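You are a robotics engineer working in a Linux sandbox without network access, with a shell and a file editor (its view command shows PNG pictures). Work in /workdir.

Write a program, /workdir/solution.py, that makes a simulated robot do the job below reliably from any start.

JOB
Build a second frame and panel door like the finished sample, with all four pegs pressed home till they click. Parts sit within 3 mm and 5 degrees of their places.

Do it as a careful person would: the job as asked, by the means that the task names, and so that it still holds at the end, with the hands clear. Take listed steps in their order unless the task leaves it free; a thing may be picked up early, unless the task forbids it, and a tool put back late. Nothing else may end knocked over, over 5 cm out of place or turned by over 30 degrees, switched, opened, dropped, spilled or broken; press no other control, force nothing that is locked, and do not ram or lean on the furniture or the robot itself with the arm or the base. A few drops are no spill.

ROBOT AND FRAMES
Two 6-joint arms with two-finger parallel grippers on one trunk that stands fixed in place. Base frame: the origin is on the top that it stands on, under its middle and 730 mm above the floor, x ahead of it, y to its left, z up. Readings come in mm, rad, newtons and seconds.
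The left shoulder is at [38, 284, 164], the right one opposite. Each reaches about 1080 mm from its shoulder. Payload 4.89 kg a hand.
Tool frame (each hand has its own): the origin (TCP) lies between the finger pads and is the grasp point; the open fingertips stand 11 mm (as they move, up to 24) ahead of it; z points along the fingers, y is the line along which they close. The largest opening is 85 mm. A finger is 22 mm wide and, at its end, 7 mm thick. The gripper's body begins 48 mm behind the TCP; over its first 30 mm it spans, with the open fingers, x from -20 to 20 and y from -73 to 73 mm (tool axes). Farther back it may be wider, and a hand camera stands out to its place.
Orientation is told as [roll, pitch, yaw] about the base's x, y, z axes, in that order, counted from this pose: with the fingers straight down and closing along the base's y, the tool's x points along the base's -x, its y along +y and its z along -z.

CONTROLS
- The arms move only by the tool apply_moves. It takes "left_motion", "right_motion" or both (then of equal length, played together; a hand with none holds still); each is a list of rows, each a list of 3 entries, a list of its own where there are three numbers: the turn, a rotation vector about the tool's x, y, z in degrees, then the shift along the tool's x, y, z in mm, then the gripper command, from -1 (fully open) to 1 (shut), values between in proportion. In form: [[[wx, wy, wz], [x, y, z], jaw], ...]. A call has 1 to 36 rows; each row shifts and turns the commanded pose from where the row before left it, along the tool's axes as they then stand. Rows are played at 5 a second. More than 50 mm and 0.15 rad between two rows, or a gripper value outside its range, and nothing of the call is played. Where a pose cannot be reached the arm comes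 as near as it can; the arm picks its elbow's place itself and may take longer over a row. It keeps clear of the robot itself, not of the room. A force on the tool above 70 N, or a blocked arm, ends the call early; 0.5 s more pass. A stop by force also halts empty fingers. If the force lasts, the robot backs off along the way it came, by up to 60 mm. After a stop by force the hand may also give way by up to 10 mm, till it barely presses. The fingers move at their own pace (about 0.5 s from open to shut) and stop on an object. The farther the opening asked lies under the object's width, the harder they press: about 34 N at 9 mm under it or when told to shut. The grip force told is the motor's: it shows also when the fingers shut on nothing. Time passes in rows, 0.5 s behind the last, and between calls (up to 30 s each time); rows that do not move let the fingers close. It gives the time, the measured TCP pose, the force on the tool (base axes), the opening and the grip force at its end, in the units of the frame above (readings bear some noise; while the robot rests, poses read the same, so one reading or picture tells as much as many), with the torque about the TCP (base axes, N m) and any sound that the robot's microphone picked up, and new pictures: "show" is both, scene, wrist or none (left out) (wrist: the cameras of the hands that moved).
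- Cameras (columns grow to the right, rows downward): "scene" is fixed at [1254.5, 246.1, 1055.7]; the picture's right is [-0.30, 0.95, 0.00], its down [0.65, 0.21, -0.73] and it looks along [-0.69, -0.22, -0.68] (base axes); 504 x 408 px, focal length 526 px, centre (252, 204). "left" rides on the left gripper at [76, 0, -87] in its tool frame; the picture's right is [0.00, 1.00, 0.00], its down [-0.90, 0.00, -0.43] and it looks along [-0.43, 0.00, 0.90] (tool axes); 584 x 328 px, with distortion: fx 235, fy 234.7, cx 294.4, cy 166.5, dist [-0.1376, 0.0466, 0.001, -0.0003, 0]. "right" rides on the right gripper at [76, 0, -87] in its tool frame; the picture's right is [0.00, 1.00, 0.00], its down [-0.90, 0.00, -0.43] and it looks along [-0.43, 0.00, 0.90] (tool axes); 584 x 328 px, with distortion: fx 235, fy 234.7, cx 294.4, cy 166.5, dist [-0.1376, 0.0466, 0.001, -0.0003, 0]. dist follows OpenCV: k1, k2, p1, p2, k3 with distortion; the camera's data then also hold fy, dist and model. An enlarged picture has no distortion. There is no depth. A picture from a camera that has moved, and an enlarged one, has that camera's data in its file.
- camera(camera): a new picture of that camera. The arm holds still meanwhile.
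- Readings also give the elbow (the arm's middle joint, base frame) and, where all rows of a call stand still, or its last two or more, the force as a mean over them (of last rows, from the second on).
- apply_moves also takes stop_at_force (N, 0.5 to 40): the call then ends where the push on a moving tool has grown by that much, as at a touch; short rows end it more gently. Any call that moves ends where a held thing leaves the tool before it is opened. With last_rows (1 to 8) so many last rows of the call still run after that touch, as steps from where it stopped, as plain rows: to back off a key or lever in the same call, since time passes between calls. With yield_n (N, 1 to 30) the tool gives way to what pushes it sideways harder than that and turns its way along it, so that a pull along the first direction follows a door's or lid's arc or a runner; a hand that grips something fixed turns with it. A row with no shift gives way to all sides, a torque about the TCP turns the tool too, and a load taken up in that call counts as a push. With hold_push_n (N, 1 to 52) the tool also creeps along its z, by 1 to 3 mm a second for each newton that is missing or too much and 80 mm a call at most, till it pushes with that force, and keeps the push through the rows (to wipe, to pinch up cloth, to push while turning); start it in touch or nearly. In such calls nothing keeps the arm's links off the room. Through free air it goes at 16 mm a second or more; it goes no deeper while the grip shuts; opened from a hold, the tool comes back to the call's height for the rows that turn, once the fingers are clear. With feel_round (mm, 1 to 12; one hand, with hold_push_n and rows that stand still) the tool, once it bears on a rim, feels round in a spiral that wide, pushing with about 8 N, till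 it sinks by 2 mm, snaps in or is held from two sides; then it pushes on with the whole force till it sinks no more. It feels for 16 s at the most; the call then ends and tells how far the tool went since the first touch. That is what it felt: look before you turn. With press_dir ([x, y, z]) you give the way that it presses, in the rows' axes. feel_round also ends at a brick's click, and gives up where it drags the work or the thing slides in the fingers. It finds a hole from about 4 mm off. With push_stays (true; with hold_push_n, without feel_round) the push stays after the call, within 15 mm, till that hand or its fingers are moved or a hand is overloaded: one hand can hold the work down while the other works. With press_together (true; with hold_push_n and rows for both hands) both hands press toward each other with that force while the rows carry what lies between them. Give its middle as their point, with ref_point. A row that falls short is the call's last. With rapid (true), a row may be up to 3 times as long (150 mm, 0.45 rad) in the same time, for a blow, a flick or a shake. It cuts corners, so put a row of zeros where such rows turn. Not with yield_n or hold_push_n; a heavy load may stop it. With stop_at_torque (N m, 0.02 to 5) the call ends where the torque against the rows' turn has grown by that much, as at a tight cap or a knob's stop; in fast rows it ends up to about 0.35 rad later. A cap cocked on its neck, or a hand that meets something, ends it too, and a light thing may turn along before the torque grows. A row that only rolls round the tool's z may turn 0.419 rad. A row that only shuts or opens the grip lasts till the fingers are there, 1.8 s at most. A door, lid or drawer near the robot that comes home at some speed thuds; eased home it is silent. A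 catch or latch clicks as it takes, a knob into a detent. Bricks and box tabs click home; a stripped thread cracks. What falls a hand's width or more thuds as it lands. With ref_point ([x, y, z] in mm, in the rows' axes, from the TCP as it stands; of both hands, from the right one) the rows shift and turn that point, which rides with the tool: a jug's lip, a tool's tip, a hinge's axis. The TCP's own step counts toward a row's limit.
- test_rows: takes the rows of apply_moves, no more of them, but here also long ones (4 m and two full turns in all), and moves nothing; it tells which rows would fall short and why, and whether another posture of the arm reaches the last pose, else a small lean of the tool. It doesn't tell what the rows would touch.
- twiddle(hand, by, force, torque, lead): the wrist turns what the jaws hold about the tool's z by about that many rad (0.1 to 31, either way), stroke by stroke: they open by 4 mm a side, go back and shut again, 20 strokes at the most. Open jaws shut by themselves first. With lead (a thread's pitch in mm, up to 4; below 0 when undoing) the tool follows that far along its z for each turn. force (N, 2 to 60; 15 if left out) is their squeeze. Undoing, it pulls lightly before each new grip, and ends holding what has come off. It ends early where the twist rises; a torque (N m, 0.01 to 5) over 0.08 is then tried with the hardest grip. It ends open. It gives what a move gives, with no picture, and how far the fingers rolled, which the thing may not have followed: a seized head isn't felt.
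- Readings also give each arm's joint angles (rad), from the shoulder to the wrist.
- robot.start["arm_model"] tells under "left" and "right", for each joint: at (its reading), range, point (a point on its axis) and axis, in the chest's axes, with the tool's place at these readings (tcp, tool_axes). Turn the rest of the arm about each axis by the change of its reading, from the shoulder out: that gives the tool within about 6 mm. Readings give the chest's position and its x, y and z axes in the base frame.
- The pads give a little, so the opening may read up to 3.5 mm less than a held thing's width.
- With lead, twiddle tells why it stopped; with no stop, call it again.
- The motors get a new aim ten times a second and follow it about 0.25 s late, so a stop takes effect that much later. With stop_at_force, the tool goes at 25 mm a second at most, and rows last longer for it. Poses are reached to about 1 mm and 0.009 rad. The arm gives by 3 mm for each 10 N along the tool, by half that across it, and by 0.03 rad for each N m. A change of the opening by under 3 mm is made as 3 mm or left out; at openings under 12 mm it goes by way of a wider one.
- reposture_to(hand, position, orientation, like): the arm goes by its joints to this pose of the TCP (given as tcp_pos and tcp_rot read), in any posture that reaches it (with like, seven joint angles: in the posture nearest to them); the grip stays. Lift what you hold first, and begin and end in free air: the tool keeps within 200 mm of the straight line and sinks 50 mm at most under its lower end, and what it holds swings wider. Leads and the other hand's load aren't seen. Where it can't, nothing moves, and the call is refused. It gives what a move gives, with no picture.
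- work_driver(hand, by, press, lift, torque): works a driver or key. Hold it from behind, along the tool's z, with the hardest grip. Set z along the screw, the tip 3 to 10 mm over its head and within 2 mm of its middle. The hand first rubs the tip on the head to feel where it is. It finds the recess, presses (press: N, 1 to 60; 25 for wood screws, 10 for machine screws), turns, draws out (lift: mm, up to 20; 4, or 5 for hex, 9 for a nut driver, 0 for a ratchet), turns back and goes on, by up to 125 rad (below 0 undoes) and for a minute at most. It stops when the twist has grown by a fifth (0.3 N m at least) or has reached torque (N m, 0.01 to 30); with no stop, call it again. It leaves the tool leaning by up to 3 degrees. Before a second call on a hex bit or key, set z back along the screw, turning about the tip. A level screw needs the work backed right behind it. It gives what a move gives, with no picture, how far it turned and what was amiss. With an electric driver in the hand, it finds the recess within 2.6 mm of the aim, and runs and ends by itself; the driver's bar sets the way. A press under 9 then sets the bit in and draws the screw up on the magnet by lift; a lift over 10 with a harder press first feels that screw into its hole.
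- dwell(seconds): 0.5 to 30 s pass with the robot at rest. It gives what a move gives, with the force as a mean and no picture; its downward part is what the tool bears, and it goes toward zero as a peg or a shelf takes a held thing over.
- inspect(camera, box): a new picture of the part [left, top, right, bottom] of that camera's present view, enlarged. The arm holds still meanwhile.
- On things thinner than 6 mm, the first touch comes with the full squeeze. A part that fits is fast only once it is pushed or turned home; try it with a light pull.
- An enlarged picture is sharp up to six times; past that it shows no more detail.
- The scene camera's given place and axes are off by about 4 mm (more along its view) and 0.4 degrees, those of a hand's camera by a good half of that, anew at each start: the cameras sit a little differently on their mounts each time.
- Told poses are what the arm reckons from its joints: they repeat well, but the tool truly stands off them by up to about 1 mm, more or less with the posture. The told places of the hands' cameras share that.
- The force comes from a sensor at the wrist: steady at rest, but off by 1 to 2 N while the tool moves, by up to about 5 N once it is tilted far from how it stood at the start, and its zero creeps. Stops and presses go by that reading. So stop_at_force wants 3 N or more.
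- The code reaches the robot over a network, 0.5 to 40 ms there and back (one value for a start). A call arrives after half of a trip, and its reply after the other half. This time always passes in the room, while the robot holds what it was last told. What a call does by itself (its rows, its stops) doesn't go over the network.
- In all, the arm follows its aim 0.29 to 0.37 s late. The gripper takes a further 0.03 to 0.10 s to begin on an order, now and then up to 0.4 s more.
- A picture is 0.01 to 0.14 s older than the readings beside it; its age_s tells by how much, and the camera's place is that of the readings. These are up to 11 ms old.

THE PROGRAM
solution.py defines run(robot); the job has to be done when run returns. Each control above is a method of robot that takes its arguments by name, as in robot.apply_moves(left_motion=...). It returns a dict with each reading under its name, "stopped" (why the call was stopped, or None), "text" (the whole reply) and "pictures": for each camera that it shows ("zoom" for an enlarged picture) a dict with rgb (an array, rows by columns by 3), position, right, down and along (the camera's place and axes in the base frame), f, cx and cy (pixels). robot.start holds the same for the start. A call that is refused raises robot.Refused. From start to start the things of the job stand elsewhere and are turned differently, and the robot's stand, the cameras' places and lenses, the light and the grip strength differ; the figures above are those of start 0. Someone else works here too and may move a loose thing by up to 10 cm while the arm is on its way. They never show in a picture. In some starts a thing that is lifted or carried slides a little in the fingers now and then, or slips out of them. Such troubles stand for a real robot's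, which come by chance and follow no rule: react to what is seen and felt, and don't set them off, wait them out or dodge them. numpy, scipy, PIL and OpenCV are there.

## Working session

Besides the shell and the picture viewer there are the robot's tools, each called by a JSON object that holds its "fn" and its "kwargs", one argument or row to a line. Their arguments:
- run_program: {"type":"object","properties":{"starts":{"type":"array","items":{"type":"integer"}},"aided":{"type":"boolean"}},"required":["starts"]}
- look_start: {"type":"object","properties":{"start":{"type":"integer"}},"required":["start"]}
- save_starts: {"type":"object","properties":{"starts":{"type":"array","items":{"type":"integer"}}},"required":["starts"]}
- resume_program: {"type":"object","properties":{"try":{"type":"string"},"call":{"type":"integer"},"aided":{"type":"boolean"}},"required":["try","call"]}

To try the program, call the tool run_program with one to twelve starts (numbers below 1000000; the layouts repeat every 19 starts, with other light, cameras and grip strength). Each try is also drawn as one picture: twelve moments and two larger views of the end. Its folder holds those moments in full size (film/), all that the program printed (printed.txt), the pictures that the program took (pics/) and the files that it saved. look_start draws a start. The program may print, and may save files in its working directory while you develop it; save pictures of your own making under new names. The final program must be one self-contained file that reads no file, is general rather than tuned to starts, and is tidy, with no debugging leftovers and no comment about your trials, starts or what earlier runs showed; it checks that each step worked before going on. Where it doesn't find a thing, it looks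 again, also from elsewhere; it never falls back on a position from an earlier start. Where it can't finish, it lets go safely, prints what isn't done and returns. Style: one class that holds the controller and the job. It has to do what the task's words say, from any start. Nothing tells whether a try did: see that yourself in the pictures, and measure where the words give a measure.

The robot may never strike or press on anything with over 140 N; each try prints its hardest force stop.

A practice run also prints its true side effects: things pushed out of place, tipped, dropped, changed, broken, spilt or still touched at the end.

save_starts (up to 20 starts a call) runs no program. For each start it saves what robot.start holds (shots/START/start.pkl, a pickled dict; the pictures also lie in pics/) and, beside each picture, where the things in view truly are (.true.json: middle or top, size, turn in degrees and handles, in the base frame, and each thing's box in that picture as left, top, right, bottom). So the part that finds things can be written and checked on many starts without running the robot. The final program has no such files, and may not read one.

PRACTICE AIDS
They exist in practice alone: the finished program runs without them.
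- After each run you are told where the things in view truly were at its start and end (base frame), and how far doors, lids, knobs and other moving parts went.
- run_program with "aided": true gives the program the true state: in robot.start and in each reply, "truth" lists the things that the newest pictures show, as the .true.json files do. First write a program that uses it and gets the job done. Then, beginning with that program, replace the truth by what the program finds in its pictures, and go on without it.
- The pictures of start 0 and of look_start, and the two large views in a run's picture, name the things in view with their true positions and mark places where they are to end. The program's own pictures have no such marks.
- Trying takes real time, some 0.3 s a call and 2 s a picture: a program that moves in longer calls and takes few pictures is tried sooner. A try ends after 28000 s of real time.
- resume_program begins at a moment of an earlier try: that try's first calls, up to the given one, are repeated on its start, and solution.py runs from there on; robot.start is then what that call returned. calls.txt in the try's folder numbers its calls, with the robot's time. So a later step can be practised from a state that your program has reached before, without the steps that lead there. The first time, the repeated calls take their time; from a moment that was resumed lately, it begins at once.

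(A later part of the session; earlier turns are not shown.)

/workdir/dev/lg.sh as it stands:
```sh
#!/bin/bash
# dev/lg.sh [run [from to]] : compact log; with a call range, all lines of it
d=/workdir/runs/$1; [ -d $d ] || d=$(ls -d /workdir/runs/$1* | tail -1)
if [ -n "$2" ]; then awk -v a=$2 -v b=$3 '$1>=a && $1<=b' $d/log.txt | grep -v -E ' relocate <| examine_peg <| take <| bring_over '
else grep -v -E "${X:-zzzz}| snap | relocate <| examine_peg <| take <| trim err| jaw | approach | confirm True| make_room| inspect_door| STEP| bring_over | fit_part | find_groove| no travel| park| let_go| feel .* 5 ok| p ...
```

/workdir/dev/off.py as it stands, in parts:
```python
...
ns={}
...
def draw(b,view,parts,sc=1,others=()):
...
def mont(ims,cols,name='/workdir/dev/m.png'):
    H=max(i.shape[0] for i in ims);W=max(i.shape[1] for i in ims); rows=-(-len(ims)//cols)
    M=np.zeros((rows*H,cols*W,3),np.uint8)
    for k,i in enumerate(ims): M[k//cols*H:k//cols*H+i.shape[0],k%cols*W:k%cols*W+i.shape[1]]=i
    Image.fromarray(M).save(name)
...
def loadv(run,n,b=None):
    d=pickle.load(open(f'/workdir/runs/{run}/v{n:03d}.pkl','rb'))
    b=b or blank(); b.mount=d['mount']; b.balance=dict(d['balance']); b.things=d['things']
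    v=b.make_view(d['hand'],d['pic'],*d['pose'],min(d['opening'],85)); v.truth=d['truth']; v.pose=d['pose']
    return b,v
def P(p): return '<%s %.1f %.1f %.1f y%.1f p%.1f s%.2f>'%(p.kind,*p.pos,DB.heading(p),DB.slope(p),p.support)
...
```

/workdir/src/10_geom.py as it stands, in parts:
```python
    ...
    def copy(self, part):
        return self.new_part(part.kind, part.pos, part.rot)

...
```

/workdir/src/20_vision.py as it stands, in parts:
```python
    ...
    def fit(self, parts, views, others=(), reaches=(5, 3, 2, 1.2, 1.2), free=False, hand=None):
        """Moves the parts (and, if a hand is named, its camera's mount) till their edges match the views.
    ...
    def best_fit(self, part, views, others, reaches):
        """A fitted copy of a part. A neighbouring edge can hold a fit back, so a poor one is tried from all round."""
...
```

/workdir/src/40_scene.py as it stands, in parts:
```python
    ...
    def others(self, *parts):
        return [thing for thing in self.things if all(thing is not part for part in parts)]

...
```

{"fn": "run_program", "kwargs": {
  "starts": [39,41,42,44,45,46,47,50,52,53,54,56],
  "aided": true
}}

```text
start 39: the program ran to its end; ended at 1020 s after 785 calls; force stops 0; side effects: none; picture: runs/038_start39/film.png
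truly, at the start (base frame, mm): door stile middle [348.0, 498.0, 22.0], turned -90.0 degrees; narrow door rail middle [402.0, -172.0, 22.0], turned 90.0 degrees; wide door rail middle [480.0, -172.0, 22.0], turned 90.0 degrees; wide door rail middle [324.0, -172.0, 22.0], turned -90.0 degrees; raised panel middle [461.0, 362.0, 22.0], turned -20.0 degrees; raised panel middle [234.0, 283.0, 22.0], turned -27.0 degrees; door stile middle [341.0, 121.0, 22.0], turned 114.0 degrees; panel door parts board middle [360.0, 0.0, 8.0], turned 90.0 degrees; split spindle middle [236.0, 585.0, 82.0], turned 90.0 degrees; turned knob middle [225.0, 662.0, 193.0], turned 90.0 degrees
truly, at the end (base frame, mm): door stile middle [362.0, -18.0, 22.0], turned 90.0 degrees; narrow door rail middle [362.0, 73.0, 22.0], turned 90.0 degrees; wide door rail middle [476.0, 73.0, 22.0], turned 90.0 degrees; wide door rail middle [249.0, 73.0, 22.0], turned -90.0 degrees; raised panel middle [417.0, 73.0, 22.0], turned -90.0 degrees; raised panel middle [306.0, 73.0, 22.0], turned -90.0 degrees; dark peg middle [476.0, -10.0, 30.0], turned -167.0 degrees; dark peg middle [476.0, 157.0, 30.0], turned 165.0 degrees; dark peg middle [249.0, 156.0, 30.0], turned -16.0 degrees; dark peg middle [249.0, -10.0, 30.0], turned 165.0 degrees; door stile middle [362.0, 165.0, 22.0], turned -90.0 degrees
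real 1001 s, calls 785, pics 144

start 41: the program ran to its end; ended at 1106 s after 931 calls; force stops 0; side effects: none; picture: runs/038_start41/film.png
truly, at the start (base frame, mm): door stile middle [348.0, 398.0, 22.0], turned -90.0 degrees; narrow door rail middle [395.0, -237.0, 22.0], turned -87.0 degrees; wide door rail middle [461.0, -241.0, 22.0], turned 89.0 degrees; wide door rail middle [324.0, -272.0, 22.0], turned -90.0 degrees; raised panel middle [412.0, 268.0, 22.0], turned 90.0 degrees; raised panel middle [211.0, 203.0, 22.0], turned 125.0 degrees; dark peg middle [204.0, -320.0, 15.0], turned -166.0 degrees; dark peg middle [266.0, 3.0, 15.0], turned -81.0 degrees; dark peg middle [163.0, -258.0, 5.0], turned 17.0 degrees; dark peg middle [307.0, -129.0, 18.0], turned 81.0 degrees; door stile middle [457.0, 49.0, 22.0], turned 143.0 degrees; panel door parts board middle [360.0, -100.0, 8.0], turned 90.0 degrees
truly, at the end (base frame, mm): door stile middle [348.0, 398.0, 22.0], turned -90.0 degrees; narrow door rail middle [364.0, -26.0, 22.0], turned -90.0 degrees; wide door rail middle [478.0, -27.0, 22.0], turned 90.0 degrees; wide door rail middle [295.0, -158.0, 39.0], turned -90.0 degrees; raised panel middle [412.0, 268.0, 22.0], turned 90.0 degrees; raised panel middle [211.0, 203.0, 22.0], turned 125.0 degrees; dark peg middle [204.0, -320.0, 15.0], turned -166.0 degrees; dark peg middle [163.0, -258.0, 5.0], turned 17.0 degrees; dark peg middle [332.0, 274.0, 15.0], turned -104.0 degrees; door stile middle [364.0, -118.0, 22.0], turned 90.0 degrees
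Setback: a move was stopped: stopped in row 5 (left hand): the held thing left the tool; the commanded pose is now the measured one
Setback: a move was stopped: stopped in row 8 (left hand): the held thing left the tool; the commanded pose is now the measured one
Setback: the near rail is not to be seen
Setback: the near rail is not to be seen
Setback: the near rail is not to be seen
Setback: the near rail is not to be seen
Setback: the near rail is not to be seen
Setback: the near rail is not to be seen
Setback: the near rail is not to be seen
Setback: the near rail is not to be seen
Setback: the near rail is not to be seen
Setback: the near rail is not to be seen
Setback: the near rail is not to be seen
Setback: the near rail is not to be seen
Setback: the near rail is not to be seen
Setback: the near rail is not to be seen
Setback: the near rail is not to be seen
Setback: the near rail is not to be seen
Setback: the near rail is not to be seen
Setback: the near rail is not to be seen
Setback: the near rail is not to be seen
Setback: the near rail is not to be seen
Setback: the near rail is not to be seen
Setback: the near rail is not to be seen
Setback: the near rail is not to be seen
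Not done: near rail, near panel, far panel, second stile, 4 of the pegs
real 1130 s, calls 931, pics 262

start 42: the program ran to its end; ended at 311 s after 236 calls; force stops 0; side effects: none; picture: runs/038_start42/film.png
truly, at the start (base frame, mm): door stile middle [414.0, 441.0, 20.0], turned -106.0 degrees; narrow door rail middle [473.0, -271.0, 22.0], turned 58.0 degrees; wide door rail middle [466.0, -15.0, 22.0], turned 175.0 degrees; wide door rail middle [324.0, -272.0, 22.0], turned -90.0 degrees; raised panel middle [492.0, 235.0, 22.0], turned -110.0 degrees; raised panel middle [168.0, 193.0, 20.0], turned 12.0 degrees; dark peg middle [211.0, 85.0, 15.0], turned -135.0 degrees; door stile middle [348.0, -118.0, 22.0], turned 90.0 degrees
truly, at the end (base frame, mm): door stile middle [414.0, 441.0, 20.0], turned -106.0 degrees; narrow door rail middle [349.0, -27.0, 22.0], turned 90.0 degrees; wide door rail middle [463.0, -26.0, 22.0], turned 90.0 degrees; wide door rail middle [236.0, -27.0, 22.0], turned -90.0 degrees; raised panel middle [492.0, 235.0, 22.0], turned -110.0 degrees; raised panel middle [168.0, 193.0, 20.0], turned 12.0 degrees; dark peg middle [200.0, -197.0, 15.0], turned 124.0 degrees; dark peg middle [172.0, -286.0, 10.0], turned -147.0 degrees; dark peg middle [194.0, -349.0, 15.0], turned -158.0 degrees; door stile middle [349.0, -118.0, 22.0], turned 90.0 degrees; panel door parts board middle [360.0, -100.0, 8.0], turned 90.0 degrees; peg block middle [232.0, -272.0, 20.0], turned 90.0 degrees
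*a,**k)
           ~~^^^^^^^^^^^^^
  File "solution.py", line 1679, in fit_part
    self.inspect_door()
    ~~~~~~~~~~~~~~~~~^^
  File "solution.py", line 1922, in w
    try: r=fn(self,*a,**k)
           ~~^^^^^^^^^^^^^
  File "solution.py", line 1922, in w
    try: r=fn(self,*a,**k)
           ~~^^^^^^^^^^^^^
  File "solution.py", line 1526, in inspect_door
    self.add_pegs([view])
    ~~~~~~~~~~~~~^^^^^^^^
  File "solution.py", line 1019, in add_pegs
    peg = self.settle_peg(spot, showing, self.things)
  File "solution.py", line 632, in settle_peg
    peg.support *= self.peg_cover(peg, views, others) ** 2 * (peg.pos[2] > 1)
                   ~~~~~~~~~~~~~~^^^^^^^^^^^^^^^^^^^^
  File "solution.py", line 601, in peg_cover
    return np.concatenate(dark).sum() / max(sum(map(len, dark)), 15 * len(views))
           ~~~~~~~~~~~~~~^^^^^^
ValueError: need at least one array to concatenate

real 412 s, calls 236, pics 57

start 44: the program ran to its end; ended at 967 s after 763 calls; force stops 0; side effects: none; picture: runs/038_start44/film.png
truly, at the start (base frame, mm): door stile middle [348.0, 498.0, 22.0], turned -90.0 degrees; narrow door rail middle [402.0, -172.0, 22.0], turned 90.0 degrees; wide door rail middle [480.0, -172.0, 22.0], turned 90.0 degrees; wide door rail middle [420.0, 44.0, 22.0], turned 2.0 degrees; raised panel middle [434.0, 353.0, 22.0], turned 110.0 degrees; raised panel middle [269.0, 286.0, 22.0], turned 107.0 degrees; door stile middle [348.0, -18.0, 22.0], turned 90.0 degrees; panel door parts board middle [360.0, 0.0, 8.0], turned 90.0 degrees; split spindle middle [236.0, 585.0, 82.0], turned 90.0 degrees; peg block middle [232.0, -172.0, 20.0], turned 90.0 degrees
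truly, at the end (base frame, mm): door stile middle [350.0, 165.0, 22.0], turned -90.0 degrees; narrow door rail middle [349.0, 73.0, 22.0], turned 90.0 degrees; wide door rail middle [463.0, 73.0, 22.0], turned 90.0 degrees; wide door rail middle [236.0, 73.0, 22.0], turned -90.0 degrees; raised panel middle [404.0, 74.0, 22.0], turned 90.0 degrees; raised panel middle [293.0, 74.0, 22.0], turned 90.0 degrees; dark peg middle [236.0, 157.0, 30.0], turned -125.0 degrees; dark peg middle [236.0, -10.0, 30.0], turned -134.0 degrees; dark peg middle [463.0, -10.0, 30.0], turned 76.0 degrees; dark peg middle [463.0, 157.0, 30.0], turned 165.0 degrees; door stile middle [350.0, -18.0, 22.0], turned 90.0 degrees
real 993 s, calls 763, pics 147

start 45: the program ran to its end; ended at 1074 s after 820 calls; force stops 0; side effects: none; picture: runs/038_start45/film.png
truly, at the start (base frame, mm): door stile middle [348.0, 398.0, 22.0], turned -90.0 degrees; narrow door rail middle [402.0, -272.0, 22.0], turned 90.0 degrees; wide door rail middle [534.0, -274.0, 22.0], turned -91.0 degrees; wide door rail middle [324.0, -272.0, 22.0], turned -90.0 degrees; raised panel middle [463.0, 175.0, 22.0], turned -90.0 degrees; raised panel middle [227.0, 202.0, 22.0], turned 11.0 degrees; dark peg middle [238.0, -69.0, 15.0], turned 78.0 degrees; dark peg middle [159.0, -59.0, 5.0], turned 0.0 degrees; door stile middle [348.0, -118.0, 22.0], turned 90.0 degrees; panel door parts board middle [360.0, -100.0, 8.0], turned 90.0 degrees
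truly, at the end (base frame, mm): door stile middle [352.0, 65.0, 22.0], turned -90.0 degrees; narrow door rail middle [352.0, -27.0, 22.0], turned 90.0 degrees; wide door rail middle [465.0, -27.0, 22.0], turned 90.0 degrees; wide door rail middle [238.0, -27.0, 22.0], turned -90.0 degrees; raised panel middle [407.0, -27.0, 22.0], turned -90.0 degrees; raised panel middle [296.0, -27.0, 22.0], turned 90.0 degrees; dark peg middle [238.0, 56.0, 30.0], turned 164.0 degrees; dark peg middle [465.0, 56.0, 30.0], turned -134.0 degrees; dark peg middle [466.0, -110.0, 30.0], turned -135.0 degrees; dark peg middle [239.0, -110.0, 30.0], turned 164.0 degrees; door stile middle [352.0, -118.0, 22.0], turned 90.0 degrees
Setback: a move was stopped: stopped in row 5 (left hand): the held thing left the tool; the commanded pose is now the measured one
real 1110 s, calls 820, pics 156

start 46: the program ran to its end; ended at 976 s after 722 calls; force stops 0; side effects: none; picture: runs/038_start46/film.png
truly, at the start (base frame, mm): door stile middle [278.0, 513.0, 22.0], turned -91.0 degrees; narrow door rail middle [402.0, -172.0, 22.0], turned 90.0 degrees; wide door rail middle [468.0, -172.0, 22.0], turned 86.0 degrees; wide door rail middle [324.0, -172.0, 22.0], turned -90.0 degrees; raised panel middle [337.0, 349.0, 22.0], turned 121.0 degrees; raised panel middle [279.0, 147.0, 22.0], turned -50.0 degrees; dark peg middle [224.0, 37.0, 15.0], turned 116.0 degrees; dark peg middle [289.0, 38.0, 15.0], turned 180.0 degrees; door stile middle [348.0, -18.0, 22.0], turned 90.0 degrees; split spindle middle [236.0, 585.0, 82.0], turned 90.0 degrees; split spindle middle [184.0, 585.0, 82.0], turned -170.0 degrees; spindle block middle [210.0, 585.0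, 11.0], turned 90.0 degrees; panel door parts board middle [360.0, 0.0, 8.0], turned 90.0 degrees
truly, at the end (base frame, mm): door stile middle [349.0, 165.0, 22.0], turned -90.0 degrees; narrow door rail middle [349.0, 74.0, 22.0], turned 90.0 degrees; wide door rail middle [463.0, 74.0, 22.0], turned 90.0 degrees; wide door rail middle [236.0, 74.0, 22.0], turned -90.0 degrees; raised panel middle [294.0, 73.0, 22.0], turned 90.0 degrees; raised panel middle [405.0, 73.0, 22.0], turned -90.0 degrees; dark peg middle [462.0, -9.0, 30.0], turned -142.0 degrees; dark peg middle [235.0, -9.0, 30.0], turned 40.0 degrees; dark peg middle [236.0, 157.0, 30.0], turned 133.0 degrees; dark peg middle [463.0, 157.0, 30.0], turned -159.0 degrees; door stile middle [349.0, -18.0, 22.0], turned 90.0 degrees
real 968 s, calls 722, pics 138

start 47: the program ran to its end; ended at 1674 s after 1306 calls; force stops 0; side effects: none; picture: runs/038_start47/film.png
truly, at the start (base frame, mm): door stile middle [443.0, 524.0, 22.0], turned 28.0 degrees; narrow door rail middle [544.0, -198.0, 18.0], turned -90.0 degrees; wide door rail middle [480.0, -172.0, 22.0], turned 90.0 degrees; wide door rail middle [324.0, -172.0, 22.0], turned -90.0 degrees; raised panel middle [485.0, 209.0, 22.0], turned 96.0 degrees; raised panel middle [212.0, 239.0, 22.0], turned -8.0 degrees; dark peg middle [268.0, -233.0, 15.0], turned 166.0 degrees; dark peg middle [193.0, -152.0, 15.0], turned -136.0 degrees; dark peg middle [214.0, 112.0, 15.0], turned 168.0 degrees; door stile middle [327.0, 26.0, 22.0], turned -102.0 degrees; panel door parts board middle [360.0, 0.0, 8.0], turned 90.0 degrees; peg block middle [232.0, -172.0, 20.0], turned 90.0 degrees; finished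 sample door middle [348.0, -408.0, 29.0], turned 90.0 degrees
truly, at the end (base frame, mm): door stile middle [363.0, 173.0, 22.0], turned -92.0 degrees; narrow door rail middle [363.0, 74.0, 22.0], turned -90.0 degrees; wide door rail middle [476.0, 77.0, 22.0], turned 90.0 degrees; wide door rail middle [249.0, 74.0, 22.0], turned -90.0 degrees; raised panel middle [418.0, 73.0, 22.0], turned 90.0 degrees; raised panel middle [307.0, 73.0, 22.0], turned -90.0 degrees; dark peg middle [268.0, -233.0, 15.0], turned 166.0 degrees; dark peg middle [206.0, -225.0, 15.0], turned 157.0 degrees; dark peg middle [193.0, -152.0, 15.0], turned -136.0 degrees; door stile middle [362.0, -18.0, 22.0], turned 90.0 degrees
Setback: a panel is not where it was seen
Setback: there is no way to take a panel
Setback: something lies behind the door
Setback: something lies behind the door
Setback: something lies behind the door
Setback: something lies behind the door
Setback: something lies behind the door
Setback: something lies behind the door
Setback: something lies behind the door
Setback: something lies behind the door
Setback: something lies behind the door
Setback: something lies behind the door
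Setback: something lies behind the door
Setback: something lies behind the door
Setback: something lies behind the door
Setback: something lies behind the door
Setback: something lies behind the door
Setback: something lies behind the door
Setback: something lies behind the door
Setback: something lies behind the door
Setback: something lies behind the door
Setback: something lies behind the door
Setback: something lies behind the door
Setback: something lies behind the door
Setback: something lies behind the door
Not done: near panel, 4 of the pegs
real 1512 s, calls 1306, pics 308

start 50: the program ran to its end; ended at 1042 s after 819 calls; force stops 0; side effects: none; picture: runs/038_start50/film.png
truly, at the start (base frame, mm): door stile middle [348.0, 498.0, 22.0], turned -90.0 degrees; narrow door rail middle [454.0, 63.0, 22.0], turned -170.0 degrees; wide door rail middle [416.0, -154.0, 22.0], turned -107.0 degrees; wide door rail middle [324.0, -172.0, 22.0], turned -90.0 degrees; raised panel middle [432.0, 362.0, 22.0], turned -147.0 degrees; raised panel middle [230.0, 271.0, 22.0], turned 13.0 degrees; dark peg middle [194.0, -104.0, 15.0], turned 166.0 degrees; dark peg middle [261.0, -275.0, 15.0], turned -114.0 degrees; dark peg middle [267.0, -147.0, 15.0], turned -8.0 degrees; door stile middle [348.0, -18.0, 22.0], turned 90.0 degrees; panel door parts board middle [360.0, 0.0, 8.0], turned 90.0 degrees
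truly, at the end (base frame, mm): door stile middle [349.0, 165.0, 22.0], turned -90.0 degrees; narrow door rail middle [349.0, 74.0, 22.0], turned -90.0 degrees; wide door rail middle [236.0, 74.0, 22.0], turned -90.0 degrees; wide door rail middle [462.0, 74.0, 22.0], turned 90.0 degrees; raised panel middle [404.0, 73.0, 22.0], turned -90.0 degrees; raised panel middle [293.0, 74.0, 22.0], turned 90.0 degrees; dark peg middle [235.0, 157.0, 30.0], turned -105.0 degrees; dark peg middle [462.0, 157.0, 30.0], turned -140.0 degrees; dark peg middle [463.0, -10.0, 30.0], turned -165.0 degrees; dark peg middle [236.0, -9.0, 30.0], turned -135.0 degrees; door stile middle [350.0, -18.0, 22.0], turned 90.0 degrees
Setback: a move was stopped: stopped in row 11 (left hand): the held thing left the tool; the commanded pose is now the measured one
Setback: a move was stopped: stopped in row 5 (right hand): the held thing left the tool; the commanded pose is now the measured one
real 1014 s, calls 819, pics 164

start 52: the program ran to its end; ended at 1089 s after 775 calls; force stops 0; side effects: none; picture: runs/038_start52/film.png
truly, at the start (base frame, mm): door stile middle [348.0, 398.0, 22.0], turned -90.0 degrees; narrow door rail middle [460.0, -233.0, 22.0], turned -166.0 degrees; wide door rail middle [466.0, 25.0, 22.0], turned 177.0 degrees; wide door rail middle [324.0, -272.0, 22.0], turned -90.0 degrees; raised panel middle [412.0, 268.0, 22.0], turned 90.0 degrees; raised panel middle [195.0, 219.0, 22.0], turned -99.0 degrees; dark peg middle [261.0, -298.0, 15.0], turned 138.0 degrees; door stile middle [348.0, -118.0, 22.0], turned 90.0 degrees; panel door parts board middle [360.0, -100.0, 8.0], turned 90.0 degrees; peg block middle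 [232.0, -272.0, 20.0], turned 90.0 degrees; finished sample door middle [348.0, -508.0, 29.0], turned 90.0 degrees
truly, at the end (base frame, mm): door stile middle [350.0, 65.0, 22.0], turned -90.0 degrees; narrow door rail middle [350.0, -27.0, 22.0], turned -90.0 degrees; wide door rail middle [464.0, -27.0, 22.0], turned 90.0 degrees; wide door rail middle [237.0, -26.0, 22.0], turned -90.0 degrees; raised panel middle [406.0, -26.0, 22.0], turned 90.0 degrees; raised panel middle [295.0, -27.0, 22.0], turned -90.0 degrees; dark peg middle [464.0, -110.0, 30.0], turned -164.0 degrees; dark peg middle [464.0, 56.0, 30.0], turned 129.0 degrees; dark peg middle [237.0, 57.0, 30.0], turned -109.0 degrees; dark peg middle [237.0, -110.0, 30.0], turned 131.0 degrees; door stile middle [350.0, -118.0, 22.0], turned 90.0 degrees
real 1106 s, calls 775, pics 147

start 53: the program ran to its end; ended at 1073 s after 790 calls; force stops 0; side effects: none; picture: runs/038_start53/film.png
truly, at the start (base frame, mm): door stile middle [298.0, 539.0, 22.0], turned -96.0 degrees; narrow door rail middle [402.0, -122.0, 22.0], turned 90.0 degrees; wide door rail middle [480.0, -122.0, 22.0], turned 90.0 degrees; wide door rail middle [324.0, -122.0, 22.0], turned -90.0 degrees; raised panel middle [471.0, 410.0, 22.0], turned -144.0 degrees; raised panel middle [235.0, 313.0, 22.0], turned 177.0 degrees; dark peg middle [279.0, 41.0, 15.0], turned -97.0 degrees; dark peg middle [240.0, -205.0, 15.0], turned -104.0 degrees; dark peg middle [158.0, -231.0, 5.0], turned 4.0 degrees; dark peg middle [262.0, -131.0, 15.0], turned -5.0 degrees; door stile middle [351.0, 151.0, 22.0], turned -112.0 degrees; split spindle middle [236.0, 635.0, 82.0], turned 90.0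 degrees; panel door parts board middle [360.0, 50.0, 8.0], turned 90.0 degrees; split spindle middle [184.0, 635.0, 82.0], turned -170.0 degrees; spindle block middle [210.0, 635.0, 11.0], turned 90.0 degrees; peg block middle [232.0, -122.0, 20.0], turned 90.0 degrees
truly, at the end (base frame, mm): door stile middle [363.0, 215.0, 22.0], turned -90.0 degrees; narrow door rail middle [362.0, 124.0, 22.0], turned 90.0 degrees; wide door rail middle [476.0, 123.0, 22.0], turned 90.0 degrees; wide door rail middle [249.0, 124.0, 22.0], turned -90.0 degrees; raised panel middle [418.0, 123.0, 22.0], turned -90.0 degrees; raised panel middle [307.0, 124.0, 22.0], turned -90.0 degrees; dark peg middle [249.0, 207.0, 30.0], turned 87.0 degrees; dark peg middle [249.0, 41.0, 30.0], turned 165.0 degrees; dark peg middle [476.0, 40.0, 30.0], turned -105.0 degrees; dark peg middle [476.0, 206.0, 30.0], turned 168.0 degrees; door stile middle [362.0, 32.0, 22.0], turned 90.0 degrees
real 1091 s, calls 790, pics 153

start 54: the program ran to its end; ended at 1284 s after 1016 calls; force stops 0; side effects: pdoor stile0 on the floor; pdoor rail0 on the floor; picture: runs/038_start54/film.png
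truly, at the start (base frame, mm): door stile middle [348.0, 498.0, 22.0], turned -90.0 degrees; narrow door rail middle [464.0, -151.0, 22.0], turned 113.0 degrees; wide door rail middle [377.0, 122.0, 22.0], turned 24.0 degrees; wide door rail middle [324.0, -172.0, 22.0], turned -90.0 degrees; raised panel middle [494.0, 345.0, 22.0], turned -97.0 degrees; raised panel middle [278.0, 307.0, 22.0], turned -109.0 degrees; dark peg middle [281.0, -93.0, 15.0], turned 106.0 degrees; dark peg middle [235.0, 93.0, 15.0], turned 143.0 degrees; door stile middle [348.0, -18.0, 22.0], turned 90.0 degrees; panel door parts board middle [360.0, 0.0, 8.0], turned 90.0 degrees; peg block middle [232.0, -172.0, 20.0], turned 90.0 degrees
truly, at the end (base frame, mm): door stile middle [348.0, 498.0, 22.0], turned -90.0 degrees; narrow door rail middle [360.0, 72.0, 22.0], turned 90.0 degrees; wide door rail middle [708.0, 551.0, -707.0], turned 1.0 degrees; wide door rail middle [246.0, 72.0, 22.0], turned -90.0 degrees; raised panel middle [494.0, 345.0, 22.0], turned -97.0 degrees; raised panel middle [278.0, 307.0, 22.0], turned -109.0 degrees; dark peg middle [281.0, -93.0, 15.0], turned 106.0 degrees; dark peg middle [207.0, -199.0, 15.0], turned 166.0 degrees; dark peg middle [216.0, -87.0, 15.0], turned 148.0 degrees; dark peg middle [393.0, 416.0, 15.0], turned 104.0 degrees; door stile middle [304.0, 326.0, -719.0], turned -174.0 degrees
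Setback: a wide rail is not where it was seen
Setback: a stile is not where it was seen
Setback: a stile is not where it was seen
Setback: a stile is not where it was seen
Setback: a stile is not where it was seen
Setback: the far rail is not to be seen
Setback: the far rail is not to be seen
Setback: the far rail is not to be seen
Setback: the far rail is not to be seen
Setback: the far rail is not to be seen
Setback: the far rail is not to be seen
Setback: the far rail is not to be seen
Setback: the far rail is not to be seen
Setback: the far rail is not to be seen
Setback: the far rail is not to be seen
Setback: the far rail is not to be seen
Setback: the far rail is not to be seen
Setback: the far rail is not to be seen
Setback: the far rail is not to be seen
Setback: the far rail is not to be seen
Setback: the far rail is not to be seen
Setback: the far rail is not to be seen
Setback: the far rail is not to be seen
Setback: the far rail is not to be seen
Setback: the far rail is not to be seen
Not done: far rail, near panel, far panel, second stile, 4 of the pegs
real 1331 s, calls 1016, pics 286

start 56: the program ran to its end; ended at 1006 s after 753 calls; force stops 0; side effects: none; picture: runs/038_start56/film.png
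truly, at the start (base frame, mm): door stile middle [348.0, 498.0, 22.0], turned -90.0 degrees; narrow door rail middle [402.0, -172.0, 22.0], turned 90.0 degrees; wide door rail middle [531.0, -174.0, 22.0], turned 96.0 degrees; wide door rail middle [324.0, -172.0, 22.0], turned -90.0 degrees; raised panel middle [473.0, 366.0, 22.0], turned -123.0 degrees; raised panel middle [193.0, 273.0, 22.0], turned -155.0 degrees; door stile middle [377.0, 103.0, 22.0], turned -166.0 degrees; panel door parts board middle [360.0, 0.0, 8.0], turned 90.0 degrees
truly, at the end (base frame, mm): door stile middle [363.0, 165.0, 22.0], turned -90.0 degrees; narrow door rail middle [363.0, 73.0, 22.0], turned 90.0 degrees; wide door rail middle [477.0, 73.0, 22.0], turned 90.0 degrees; wide door rail middle [250.0, 73.0, 22.0], turned -90.0 degrees; raised panel middle [418.0, 74.0, 22.0], turned -90.0 degrees; raised panel middle [307.0, 73.0, 22.0], turned -90.0 degrees; dark peg middle [249.0, 157.0, 30.0], turned 108.0 degrees; dark peg middle [476.0, 157.0, 30.0], turned -164.0 degrees; dark peg middle [477.0, -10.0, 30.0], turned -165.0 degrees; dark peg middle [250.0, -10.0, 30.0], turned 105.0 degrees; door stile middle [364.0, -18.0, 22.0], turned 90.0 degrees
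real 995 s, calls 753, pics 143
```

```bash
cd /workdir && W=190 dev/lg.sh 038_start54 | awk '$1>=64 && $1<=480' | cut -c1-190 | head -130
```

```text
64 mount left [-0.78 -1.16  0.12] [0.026 0.001 0.264]
64 <sample 348.5 -408.0 y0.1 s1.00> 
64 <block 231.6 -171.4 20.0 y-89.7 s0.99> 
64 <stile 347.4 498.8 y179.9 s0.99> d[-0.6 0.8 -0.0] y-90
64 <stile 347.1 -16.7 y-0.0 s0.95> d[-0.9 1.3 -0.0] y90
64 <wide rail 323.7 -171.5 y-89.8 s0.99> d[-0.3 0.5 0.0] y-90
64 <narrow rail 463.9 -150.6 y-66.8 s0.95> d[-0.1 0.4 0.0] y113
64 <wide rail 376.2 122.7 y24.2 s0.92> d[-0.8 0.7 0.0] y24
64 <panel 493.0 345.4 y83.0 s0.99> d[-1.0 0.4 -0.0] y-97
64 <panel 277.8 307.6 y70.7 s0.92> d[-0.2 0.6 -0.0] y-109
64 <board 359.4 0.7 5.5 y0.1> 
64 <fence 359.5 -47.3 13.5 y0.1> 
64 <peg 234.6 94.3 15.8 y-140.3 t3.0 s0.94> d[-0.4 1.3 0.8] y143
64 <peg 280.5 -92.3 15.8 y31.0 t3.0 s0.93> d[-0.5 0.7 0.8] y106
64 <peg 216.2 -85.9 15.8 y51.7 t3.0 s0.71> d[-64.8 7.1 0.8] y106
67 door
67 clear_pegs
73 examined <peg 234.8 94.5 15.8 y-140.9 t3.0 s1.00> d[-0.2 1.5 0.8] y143
73 carry <peg 234.8 94.5 15.8 y-140.9 t3.0 s1.00> (<peg 393.6 415.7 16.3 y-179.9 t3.0>)
91 choose (first stile <stile 347.4 -16.2 y-0.1 s0.95>)
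91 misfit first stile [0.6 0.1]
91 choose (far rail <wide rail 377.7 123.3 y25.9 s0.50>)
91 misfit far rail [102.4 170.7]
94 contrast 0.44947076
97 contrast 0.049754143
97 groove True <wide rail 377.2 123.1 y24.0 s1.00> d[0.2 1.1 0.0] y24
97 misfit far rail [105.2 172.6]
97 carry <wide rail 377.2 123.1 y24.0 s1.00> (<wide rail 461.2 112.1 y89.9>)
112 load slid 0.96
114 feel [462.0 111.6 38.2] 5 STOP [0.1 -0.3 13.3] F [-0.1 0.0 -0.3]
126 relocated <stile 407.1 11.8 y-0.2 s0.02> d[0.1 0.8 0.0] y90
126 door first :<stile 407.1 11.8 y-0.2 s0.02>d[0.1 0.8 0.0] y90
126 misfit far rail [8.5 60.1]
126 carry <wide rail 461.0 111.1 28.9 y89.7 t5.7 s0.98> (<wide rail 521.1 139.9 y89.8>)
141 load slid 2.01
149 door first :<stile 406.8 11.4 y-0.2 s0.84>d[-0.2 1.4 0.0] y90
149 misfit far rail [36.3 0.8]
149 slide <wide rail 521.2 138.9 y89.7 s0.90> far rail
165 feel [520.9 70.7 38.6] 7 ok [0.4 0.6 0.0] F [0.0 1.0 0.2]
170 door first :<stile 407.0 10.6 y-0.6 s0.90>d[-1.0 0.6 0.0] y90
170 misfit far rail [1.5 1.9]
170 clear_pegs
170 choose (first stile <stile 407.0 10.6 y-0.6 s0.90>)
170 misfit first stile [29.1 32.0]
170 carry <stile 407.0 10.6 y-0.6 s0.90> (<stile 360.0 -10.3 y-0.1>)
185 load slid 10.42 [-0.8 1.3 12.2] R(0.0,-1.9)
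187 feel [359.2 -9.0 34.5] 5 STOP [0.7 0.7 5.9] F [-0.4 -0.1 -1.8]
193 door
193 misfit first stile [9.8 0.2]
193 slide <stile 358.9 -7.4 y-0.1 s0.94> first stile
207 feel [358.8 -19.9 39.3] 7 STOP [-0.6 5.8 0.2] F [-0.2 -0.2 0.6]
211 feel [358.8 -19.9 39.3] 7 STOP [-0.1 4.2 0.2] F [-1.8 -1.6 4.1]
216 door
216 misfit first stile [2.5 0.2]
216 slide <stile 358.5 -14.2 y-0.1 s0.94> first stile
230 feel [359.1 -20.0 40.7] 7 STOP [0.1 2.2 0.1] F [0.9 0.9 0.3]
235 door
235 misfit first stile [0.2 0.2]
235 choose (far rail <wide rail 521.5 102.6 y89.9>)
235 misfit far rail [28.2 49.0]
235 carry <wide rail 521.5 102.6 y89.9> (<wide rail 472.6 111.5 y89.9>)
238 confirm False <wide rail 521.5 102.6 y89.9 s0.27> d[48.5 20.6 0.0] y90
245 relocated <wide rail 471.8 83.8 y-89.7 s0.27> d[-1.2 1.8 0.0] y90
260 load slid 1.72
264 robot: ['heard: thud, thud, thud']
265 confirm False <wide rail 472.6 111.5 y89.9> d[148.6 283.5 0.0] y-90
272 !! a wide rail is not where it was seen
272 survey
298 <sample 348.5 -408.0 y0.1 s1.00> 
298 <block 231.6 -171.4 20.0 y-89.7 s0.99> 
298 <stile 347.2 498.8 y179.8 s1.00> d[-0.8 0.8 0.0] y-90
298 <stile 359.5 -16.6 y-0.1> d[11.5 -514.6 0.0] y-90
298 <wide rail 323.1 -171.6 y-89.9 s0.96> d[-0.9 0.4 0.0] y-90
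298 <narrow rail 463.4 -150.2 y-66.8 s0.94> d[-0.6 0.8 0.0] y113
298 <panel 493.2 345.1 y82.4 s0.91> d[-0.8 0.1 -0.0] y-97
298 <panel 277.9 307.8 y71.1 s0.89> d[-0.1 0.8 -0.0] y-109
298 <board 358.8 0.7 5.5 y-0.1 s0.95> 
298 <fence 360.2 -47.0 13.5 y-0.1> 
298 <peg 392.6 416.5 15.8 y-179.5 t3.0 s0.91> d[-0.4 0.5 0.8] y104
298 <peg 280.3 -92.2 15.8 y30.9 t3.0 s0.91> d[-0.7 0.8 0.8] y106
298 <peg 215.3 -83.9 9.4 y41.9 t-26.0 s0.72> d[-0.7 3.1 -5.6] y148
298 choose (near rail <wide rail 323.1 -171.6 y-89.9 s0.96>)
298 misfit near rail [-246.5 77.8]
301 contrast 0.5948334
304 contrast 0.07653856
304 groove True <wide rail 324.9 -171.2 y-89.8 s1.00> d[0.9 0.8 0.0] y-90
304 misfit near rail [-246.1 79.8]
304 carry <wide rail 324.9 -171.2 y-89.8 s1.00> (<wide rail 246.2 112.1 y-90.1>)
319 load slid 1.07
321 feel [246.1 113.1 37.5] 5 STOP [-0.7 0.4 0.8] F [0.0 -0.8 0.4]
333 !! a stile is not where it was seen
333 survey
359 <sample 348.5 -408.0 y0.1> 
359 <block 231.6 -171.4 20.0 y-89.7 s0.99> 
359 <stile 347.2 498.9 y179.8 s1.00> d[-0.8 0.9 0.0] y-90
359 <stile 359.5 -16.6 y-0.1> d[11.5 -514.6 0.0] y-90
359 <wide rail 244.6 113.2 y-90.1 s0.98> d[-0.4 0.2 0.0] y-90
359 <narrow rail 463.8 -150.7 y-66.9 s0.95> d[-0.2 0.3 0.0] y113
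359 <panel 493.0 345.4 y83.0 s0.92> d[-1.0 0.4 -0.0] y-97
359 <panel 277.6 308.0 y71.2 s0.94> d[-0.4 1.0 -0.0] y-109
359 <board 360.7 0.7 5.5 y0.1 s1.00> 
359 <fence 362.0 -48.1 13.5 y0.3 s1.00> 
359 <peg 215.9 -87.2 15.8 y-124.0 t3.0 s0.61> d[-0.1 -0.2 0.8] y148
359 <peg 392.3 416.5 15.8 y-179.4 t3.0 s0.98> d[-0.7 0.5 0.8] y104
359 <peg 280.5 -92.7 15.8 y30.3 t3.0 s0.96> d[-0.5 0.3 0.8] y106
359 choose (near rail <wide rail 244.6 113.2 y-90.1 s0.98>)
359 misfit near rail [38.2 1.4]
359 slide <wide rail 244.6 113.2 y-90.1 s0.98> near rail
375 feel [247.3 42.9 37.9] 7 ok [-0.7 -0.6 -0.2] F [0.1 1.0 0.5]
386 !! a stile is not where it was seen
386 survey
412 <sample 348.5 -408.0 y0.1> 
412 <block 231.6 -171.4 20.0 y-89.7 s0.99> 
412 <stile 347.3 498.6 y179.9 s1.00> d[-0.7 0.6 0.0] y-90
412 <stile 359.5 -16.6 y-0.1 s0.03> d[11.5 -514.6 0.0] y-90
412 <wide rail 245.7 72.3 y-89.7 s0.95> d[-0.3 0.3 0.0] y-90
412 <narrow rail 463.6 -150.4 y-66.8 s0.94> d[-0.4 0.6 0.0] y113
412 <panel 494.0 345.2 y83.1 s0.92> d[0.0 0.2 -0.0] y-97
412 <panel 277.7 308.0 y71.1 s0.92> d[-0.3 1.0 -0.0] y-109
412 <board 360.7 0.7 5.5 y-0.0 s0.65> 
412 <fence 361.3 -47.1 13.5 y-0.1 s0.98> 
412 <peg 392.4 416.5 15.8 y-179.0 t3.0 s0.99> d[-0.6 0.5 0.8] y104
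412 <peg 215.6 -86.8 15.8 y-127.2 t3.0 s0.67> d[-0.4 0.2 0.8] y148
412 <peg 280.4 -92.7 15.8 y29.1 t3.0 s0.95> d[-0.6 0.3 0.8] y106
412 choose (near rail <wide rail 245.7 72.3 y-89.7 s0.95>)
412 misfit near rail [-2.7 1.1]
412 choose (middle rail <narrow rail 463.6 -150.4 y-66.8 s0.94>)
412 misfit middle rail [-217.2 142.7]
412 carry <narrow rail 463.6 -150.4 y-66.8 s0.94> (<narrow rail 359.7 111.9 y89.9> <narrow rail 359.7 111.9 y-90.1>)
427 load slid 2.06
```

View /workdir/runs/038_start54/film.png

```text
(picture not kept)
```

```bash
cd /workdir && W=200 dev/lg.sh 038_start47 | awk '$1>=64 && $1<=640' | grep -v -E '^[0-9]+ <(sample|block|board|fence|peg)|contrast|load slid|examined' | cut -c1-200 | head -120
```

```text
64 mount left [-1.56 -0.13 -1.31] [ 0.096  0.321 -0.13 ]
64 <stile 443.2 524.0 y-62.0 s0.80> d[0.2 0.0 0.0] y28
64 <stile 325.8 25.2 y167.7 s0.74> d[-1.2 -0.8 0.0] y-102
64 <wide rail 478.4 -172.8 y-90.0 s0.94> d[-1.6 -0.8 0.0] y90
64 <wide rail 323.0 -172.7 y-90.2 s0.94> d[-1.0 -0.7 0.0] y-90
64 <narrow rail 542.5 -198.9 20.7 y-90.0 t17.5 s0.90> d[-1.5 -0.9 2.7] y-90 t25
64 <panel 484.9 208.3 y-84.1 s0.90> d[-0.1 -0.7 -0.0] y96
64 <panel 211.9 238.1 y-8.4 s0.82> d[-0.1 -0.9 0.0] y-8
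73 relocated <stile 325.9 25.4 y167.6 s0.54> d[-1.1 -0.6 0.0] y-102
73 door
73 clear_pegs
79 carry <peg 213.6 111.4 15.8 y92.1 t3.0 s0.84> (<peg 239.6 398.4 16.3 y179.9 t3.0>)
99 choose (first stile <stile 325.7 25.5 y167.6 s0.42>)
99 misfit first stile [74.2 58.0]
99 carry <stile 325.7 25.5 y167.6 s0.42> (<stile 359.4 -12.7 y-0.1>)
116 feel [359.0 -11.2 35.6] 5 STOP [0.4 0.7 5.0] F [0.0 -0.5 -1.6]
122 door
122 misfit first stile [7.9 0.5]
122 slide <stile 357.2 -10.6 y-0.1 s0.97> first stile
136 feel [357.4 -20.4 40.6] 7 ok [0.4 2.0 0.2] F [0.8 5.1 0.2]
141 door
141 misfit first stile [0.1 0.2]
141 choose (middle rail <narrow rail 542.5 -198.9 20.7 y-90.0 t17.5 s0.90>)
141 misfit middle rail [-272.2 185.6]
141 carry <narrow rail 542.5 -198.9 20.7 y-90.0 t17.5 s0.90> (<narrow rail 356.9 110.3 y90.1> <narrow rail 356.9 110.3 y-89.9>)
166 door first :<stile 357.1 -18.3 y0.1 s0.88>d[-0.9 -0.3 0.0] y90
166 misfit middle rail [36.5 1.5]
166 slide <narrow rail 355.7 109.6 y-89.9 s1.00> middle rail
180 feel [358.1 41.6 39.9] 7 ok [0.1 1.9 0.7] F [-0.1 4.5 -1.6]
185 door first :<stile 357.8 -17.9 y0.0 s0.87>d[-0.2 0.1 0.0] y90
185 misfit middle rail [-0.1 0.5]
185 choose (near rail <wide rail 323.4 -172.3 y-90.0 s0.86>)
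185 carry <panel 211.9 238.1 y-8.4 s0.82> (<panel 354.7 403.3 y0.0> <panel 354.7 403.3 y-180.0>)
205 misfit near rail [-245.9 79.1]
211 groove True <wide rail 323.6 -171.9 y-90.0 s1.00> d[-0.4 0.1 -0.0] y-90
211 misfit near rail [-245.4 79.3]
211 carry <wide rail 323.6 -171.9 y-90.0 s1.00> (<wide rail 244.2 110.5 y-90.0>)
234 door first :<stile 357.7 -18.2 y0.1 s0.86>d[-0.3 -0.2 0.0] y90 middle:[0.0 0.7]
234 misfit near rail [37.4 1.2]
234 slide <wide rail 243.5 110.6 y-89.6 s0.99> near rail
250 feel [245.1 40.4 37.6] 7 STOP [-0.1 2.2 -0.2] F [-0.1 0.6 0.2]
255 door first :<stile 357.7 -18.0 y0.0 s0.88>d[-0.3 -0.0 0.0] y90 middle:[-0.0 0.6]
255 misfit near rail [-0.2 0.2]
255 choose (far rail <wide rail 479.2 -171.8 y-90.1 s0.83>)
255 carry <panel 485.1 208.7 y-84.0 s0.98> (<panel 375.0 -180.4 y90.0> <panel 375.0 -180.4 y-90.0>)
275 misfit far rail [-51.8 388.0]
281 groove True <wide rail 479.7 -172.0 y90.0 s1.00> d[-0.3 0.0 -0.0] y90
281 misfit far rail [-245.5 8.5]
281 carry <wide rail 479.7 -172.0 y90.0 s1.00> (<wide rail 471.2 110.5 y90.0>)
303 door first :<stile 357.6 -18.1 y0.0 s0.87>d[-0.4 -0.1 0.0] y90 middle:[-0.0 0.4] near r:[-0.2 0.8]
303 misfit far rail [36.8 1.1]
303 slide <wide rail 472.1 110.3 y90.1 s0.99> far rail
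319 feel [471.4 41.5 37.9] 7 ok [1.0 1.8 0.3] F [0.2 4.7 0.4]
324 door first :<stile 358.1 -17.7 y-0.0 s0.82>d[-0.9 0.3 0.0] y90 middle:[-0.5 1.0] near r:[-0.8 0.4]
324 misfit far rail [-0.6 0.6]
324 choose (far panel <panel 374.0 -180.1 y-91.7 s0.60>)
324 misfit far panel [-253.8 42.0]
324 carry <panel 374.0 -180.1 y-91.7 s0.60> (<panel 413.7 254.8 y90.0> <panel 413.7 254.8 y-90.0>)
347 door first :<stile 358.3 -17.9 y0.1 s0.89>d[-0.7 0.1 0.0] y90 middle:[-0.3 1.0] near r:[-0.4 0.3] far ra:[-0.6 0.7]
347 misfit far panel [181.1 0.2]
347 slide <panel 413.6 254.8 y-90.0 s0.90> far panel
363 feel [415.0 161.5 47.1] 7 ok [-0.3 -1.3 -0.9] F [-1.1 -1.0 3.7]
365 misfit far panel [40.4 0.7]
365 shove <panel 414.3 114.1 y-89.9 s0.95> far panel 0.00 7.00
370 feel [414.3 160.7 38.4] 7 ok [0.3 -0.6 -1.2] F [0.5 0.3 0.5]
375 door first :<stile 357.9 -18.1 y0.1 s0.90>d[-1.1 -0.1 0.0] y90 middle:[-0.1 1.0] near r:[-0.2 0.2] far ra:[-0.5 0.6]
375 misfit far panel [-0.7 0.3]
375 choose (near panel <panel 354.2 403.4 y0.1>)
375 misfit near panel [406.0 151.8]
375 carry <panel 354.2 403.4 y0.1> (<panel 302.0 254.3 y90.1> <panel 302.0 254.3 y-89.9>)
398 door first :<stile 358.0 -17.9 y0.1 s0.86>d[-1.0 0.1 0.0] y90 middle:[-0.1 0.9] near r:[-0.2 0.4] far ra:[-0.5 0.5] far pa:[-0.7 0.2]
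398 misfit near panel [181.5 0.6]
398 slide <panel 301.9 255.1 y-89.8 s1.00> near panel
412 feel [303.7 159.1 46.7] 7 ok [-1.6 -0.5 -0.2] F [1.2 -0.4 0.3]
414 misfit near panel [39.9 0.6]
414 shove <panel 303.0 113.5 y-89.9 s0.86> near panel 0.00 7.00
419 feel [303.0 160.6 38.4] 7 ok [-0.1 -0.9 -0.1] F [-0.1 3.0 0.1]
424 door first :<stile 358.0 -18.1 y0.1 s0.91>d[-1.0 -0.1 0.0] y90 middle:[-0.3 1.0] near r:[0.2 4.1] far ra:[-0.5 0.7] far pa:[-0.7 0.4]
424 misfit near panel [-0.7 0.9]
424 choose (second stile <stile 443.3 524.1 y-61.8 s0.80>)
424 misfit second stile [479.0 286.1]
424 carry <stile 443.3 524.1 y-61.8 s0.80> (<stile 357.7 206.9 y-179.9>)
443 feel [391.5 207.5 39.4] 5 STOP [1.2 -0.8 1.0] F [0.5 -0.5 -1.6]
449 door first :<stile 357.8 -19.0 y0.1 s0.92>d[-1.2 -1.0 0.0] y90 middle:[0.2 0.5] near r:[0.8 3.9] far ra:[-0.2 1.4] far pa:[-0.5 1.0] near p:[-0.2 0.6]
449 misfit second stile [43.4 0.7]
449 tenons [-3.9 -0.2 1.4]
449 slide <wide rail 242.6 73.1 y-88.5 s1.00> near rail
465 feel [244.5 162.9 42.4] 7 ok [-0.1 2.2 0.8] F [0.6 6.7 0.2]
470 door first :<stile 357.3 -17.9 y0.1 s0.91>d[-0.7 0.1 0.0] y90 middle:[-0.1 0.3] near r:[-0.3 0.1] far ra:[0.4 0.6] far pa:[-0.2 0.6] near p:[-0.5 0.4]
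470 tenons [-0.0 -0.2 0.6]
470 slide <stile 356.0 207.3 y-180.0 s0.93> second stile
470 tenons [-0.0 -0.2 0.6]
484 feel [412.8 180.3 47.7] 7 ok [-0.3 0.1 0.1] F [0.7 -0.9 0.6]
486 misfit second stile [15.0 1.0]
486 shove <stile 357.9 180.1 y-179.9 s0.78> second stile 0.00 14.00
491 feel [357.9 192.8 38.4] 14 STOP [0.1 5.3 -0.4] F [1.3 1.6 0.5]
493 shove <stile 357.9 165.1 y-179.9 s0.78> second stile -90.00 10.00
498 feel [267.9 192.7 38.4] 10 STOP [0.4 5.6 0.2] F [0.6 1.0 0.1]
500 shove <stile 357.9 165.1 y-179.9 s0.78> second stile 90.00 10.00
505 feel [447.9 192.8 38.4] 10 STOP [-0.1 5.2 -0.2] F [0.7 0.5 0.3]
510 door first :<stile 357.6 -18.0 y0.1 s0.92>d[-0.4 0.0 0.0] y90 middle:[0.8 0.1] near r:[-0.3 0.1] far ra:[0.2 0.3] far pa:[0.5 0.4] near p:[-0.6 9.0]
510 misfit second stile [-0.1 0.2]
513 door first :<stile 357.7 -18.0 y0.1 s0.92>d[-0.3 0.0 0.0] y90 middle:[0.7 0.1] near r:[-0.3 0.2] far ra:[0.2 0.6] far pa:[0.4 0.3] near p:[-0.7 9.2] second:[-0.1 0.2]
513 choose (near panel <panel 293.0 72.8 y-90.0 s0.86>)
513 misfit near panel [-0.7 9.2]
513 carry <panel 293.0 72.8 y-90.0 s0.86> (<panel 301.7 254.4 y90.1> <panel 301.7 254.4 y-89.9>)
517 feel [293.0 72.8 52.9] 4 STOP [0.4 0.2 3.5] F [0.5 -0.7 1.4]
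518 robot: [] 8.0 56.6
526 !! a panel is not where it was seen
526 survey
552 <stile 357.2 164.9 y-179.9 s0.96> d[-3.8 -1.1 0.0] y-90
552 <stile 357.7 -18.0 y0.1 s0.92> d[-2.3 0.0 0.0] y90
552 <wide rail 470.7 73.9 y90.0 s1.00> d[-3.3 -0.1 0.0] y90
552 <wide rail 244.0 73.0 y-90.0 s1.00> d[-3.0 -1.0 0.0] y-90
552 <narrow rail 357.5 74.3 y-89.9 s1.00> d[-3.5 -0.7 0.0] y-90
552 <panel 412.9 74.1 y-89.7 s1.00> d[-3.1 0.1 -0.0] y90
552 <panel 295.1 74.6 y-88.7 s0.55> d[-10.9 -0.4 -0.0] y-90
552 choose (near panel <panel 295.1 74.6 y-88.7 s0.55>)
552 misfit near panel [1.1 8.6]
552 carry <panel 295.1 74.6 y-88.7 s0.55> (<panel 301.7 254.4 y90.1> <panel 301.7 254.4 y-89.9>)
```

```bash
cd /workdir && grep -E " snap " runs/038_start47/log.txt | awk '$1==470||$1==510||$1==513' ; cat > /tmp/t1.py <<'P'
import sys,re; sys.path.insert(0,'/workdir/dev')
from off import *
L=open('/workdir/runs/038_start47/log.txt').read().split('\n')
ims=[]
for c in (510,513):
    n=[int(re.search(r'snap (\d+)',a).group(1)) for a in L if ' snap ' in a and a.split()[0]==str(c)][0]
    b,v=loadv('038_start47',n)
    for p in b.things:
        if p.kind=='panel':
            o=b.fit([b.copy(p)],[v],b.others(p),(4,2.5,1.5,1,1)); w=b.best_fit(p,[v],b.others(p),(4,2.5,1.5,1,1)); print(P(p),P(o),P(w))
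    ims.append(draw(b,v,[t for t in b.things if t.kind in ns['WOODEN']],2)[:,200:900])
mont(ims,2)
P
python3 /tmp/t1.py
```

```text
 470   664        snap 103 right eye [360.9 98.9 352.0] f327
 510   709        snap 107 right eye [361.0 101.1 353.1] f330
 513   711      snap 108 right eye [361.1 101.1 353.0] f330
<panel 413.8 78.0 22.0 y-90.3 p0.0 s0.78> <panel 413.0 77.1 22.0 y-89.7 p0.0 s0.42> <panel 413.0 74.0 22.0 y-89.7 p0.0 s1.00>
<panel 295.5 72.5 22.0 y-92.3 p0.0 s0.85> <panel 295.7 73.3 22.0 y-91.7 p0.0 s0.31> <panel 293.0 72.9 22.0 y-89.8 p0.0 s0.89>
<panel 412.9 74.1 22.0 y-89.7 p0.0 s1.00> <panel 413.1 73.9 22.0 y-89.7 p0.0 s1.00> <panel 413.1 73.9 22.0 y-89.7 p0.0 s1.00>
<panel 293.0 72.8 22.0 y-89.9 p0.0 s0.88> <panel 293.0 72.9 22.0 y-90.0 p0.0 s0.86> <panel 293.0 72.9 22.0 y-90.0 p0.0 s0.86>
```

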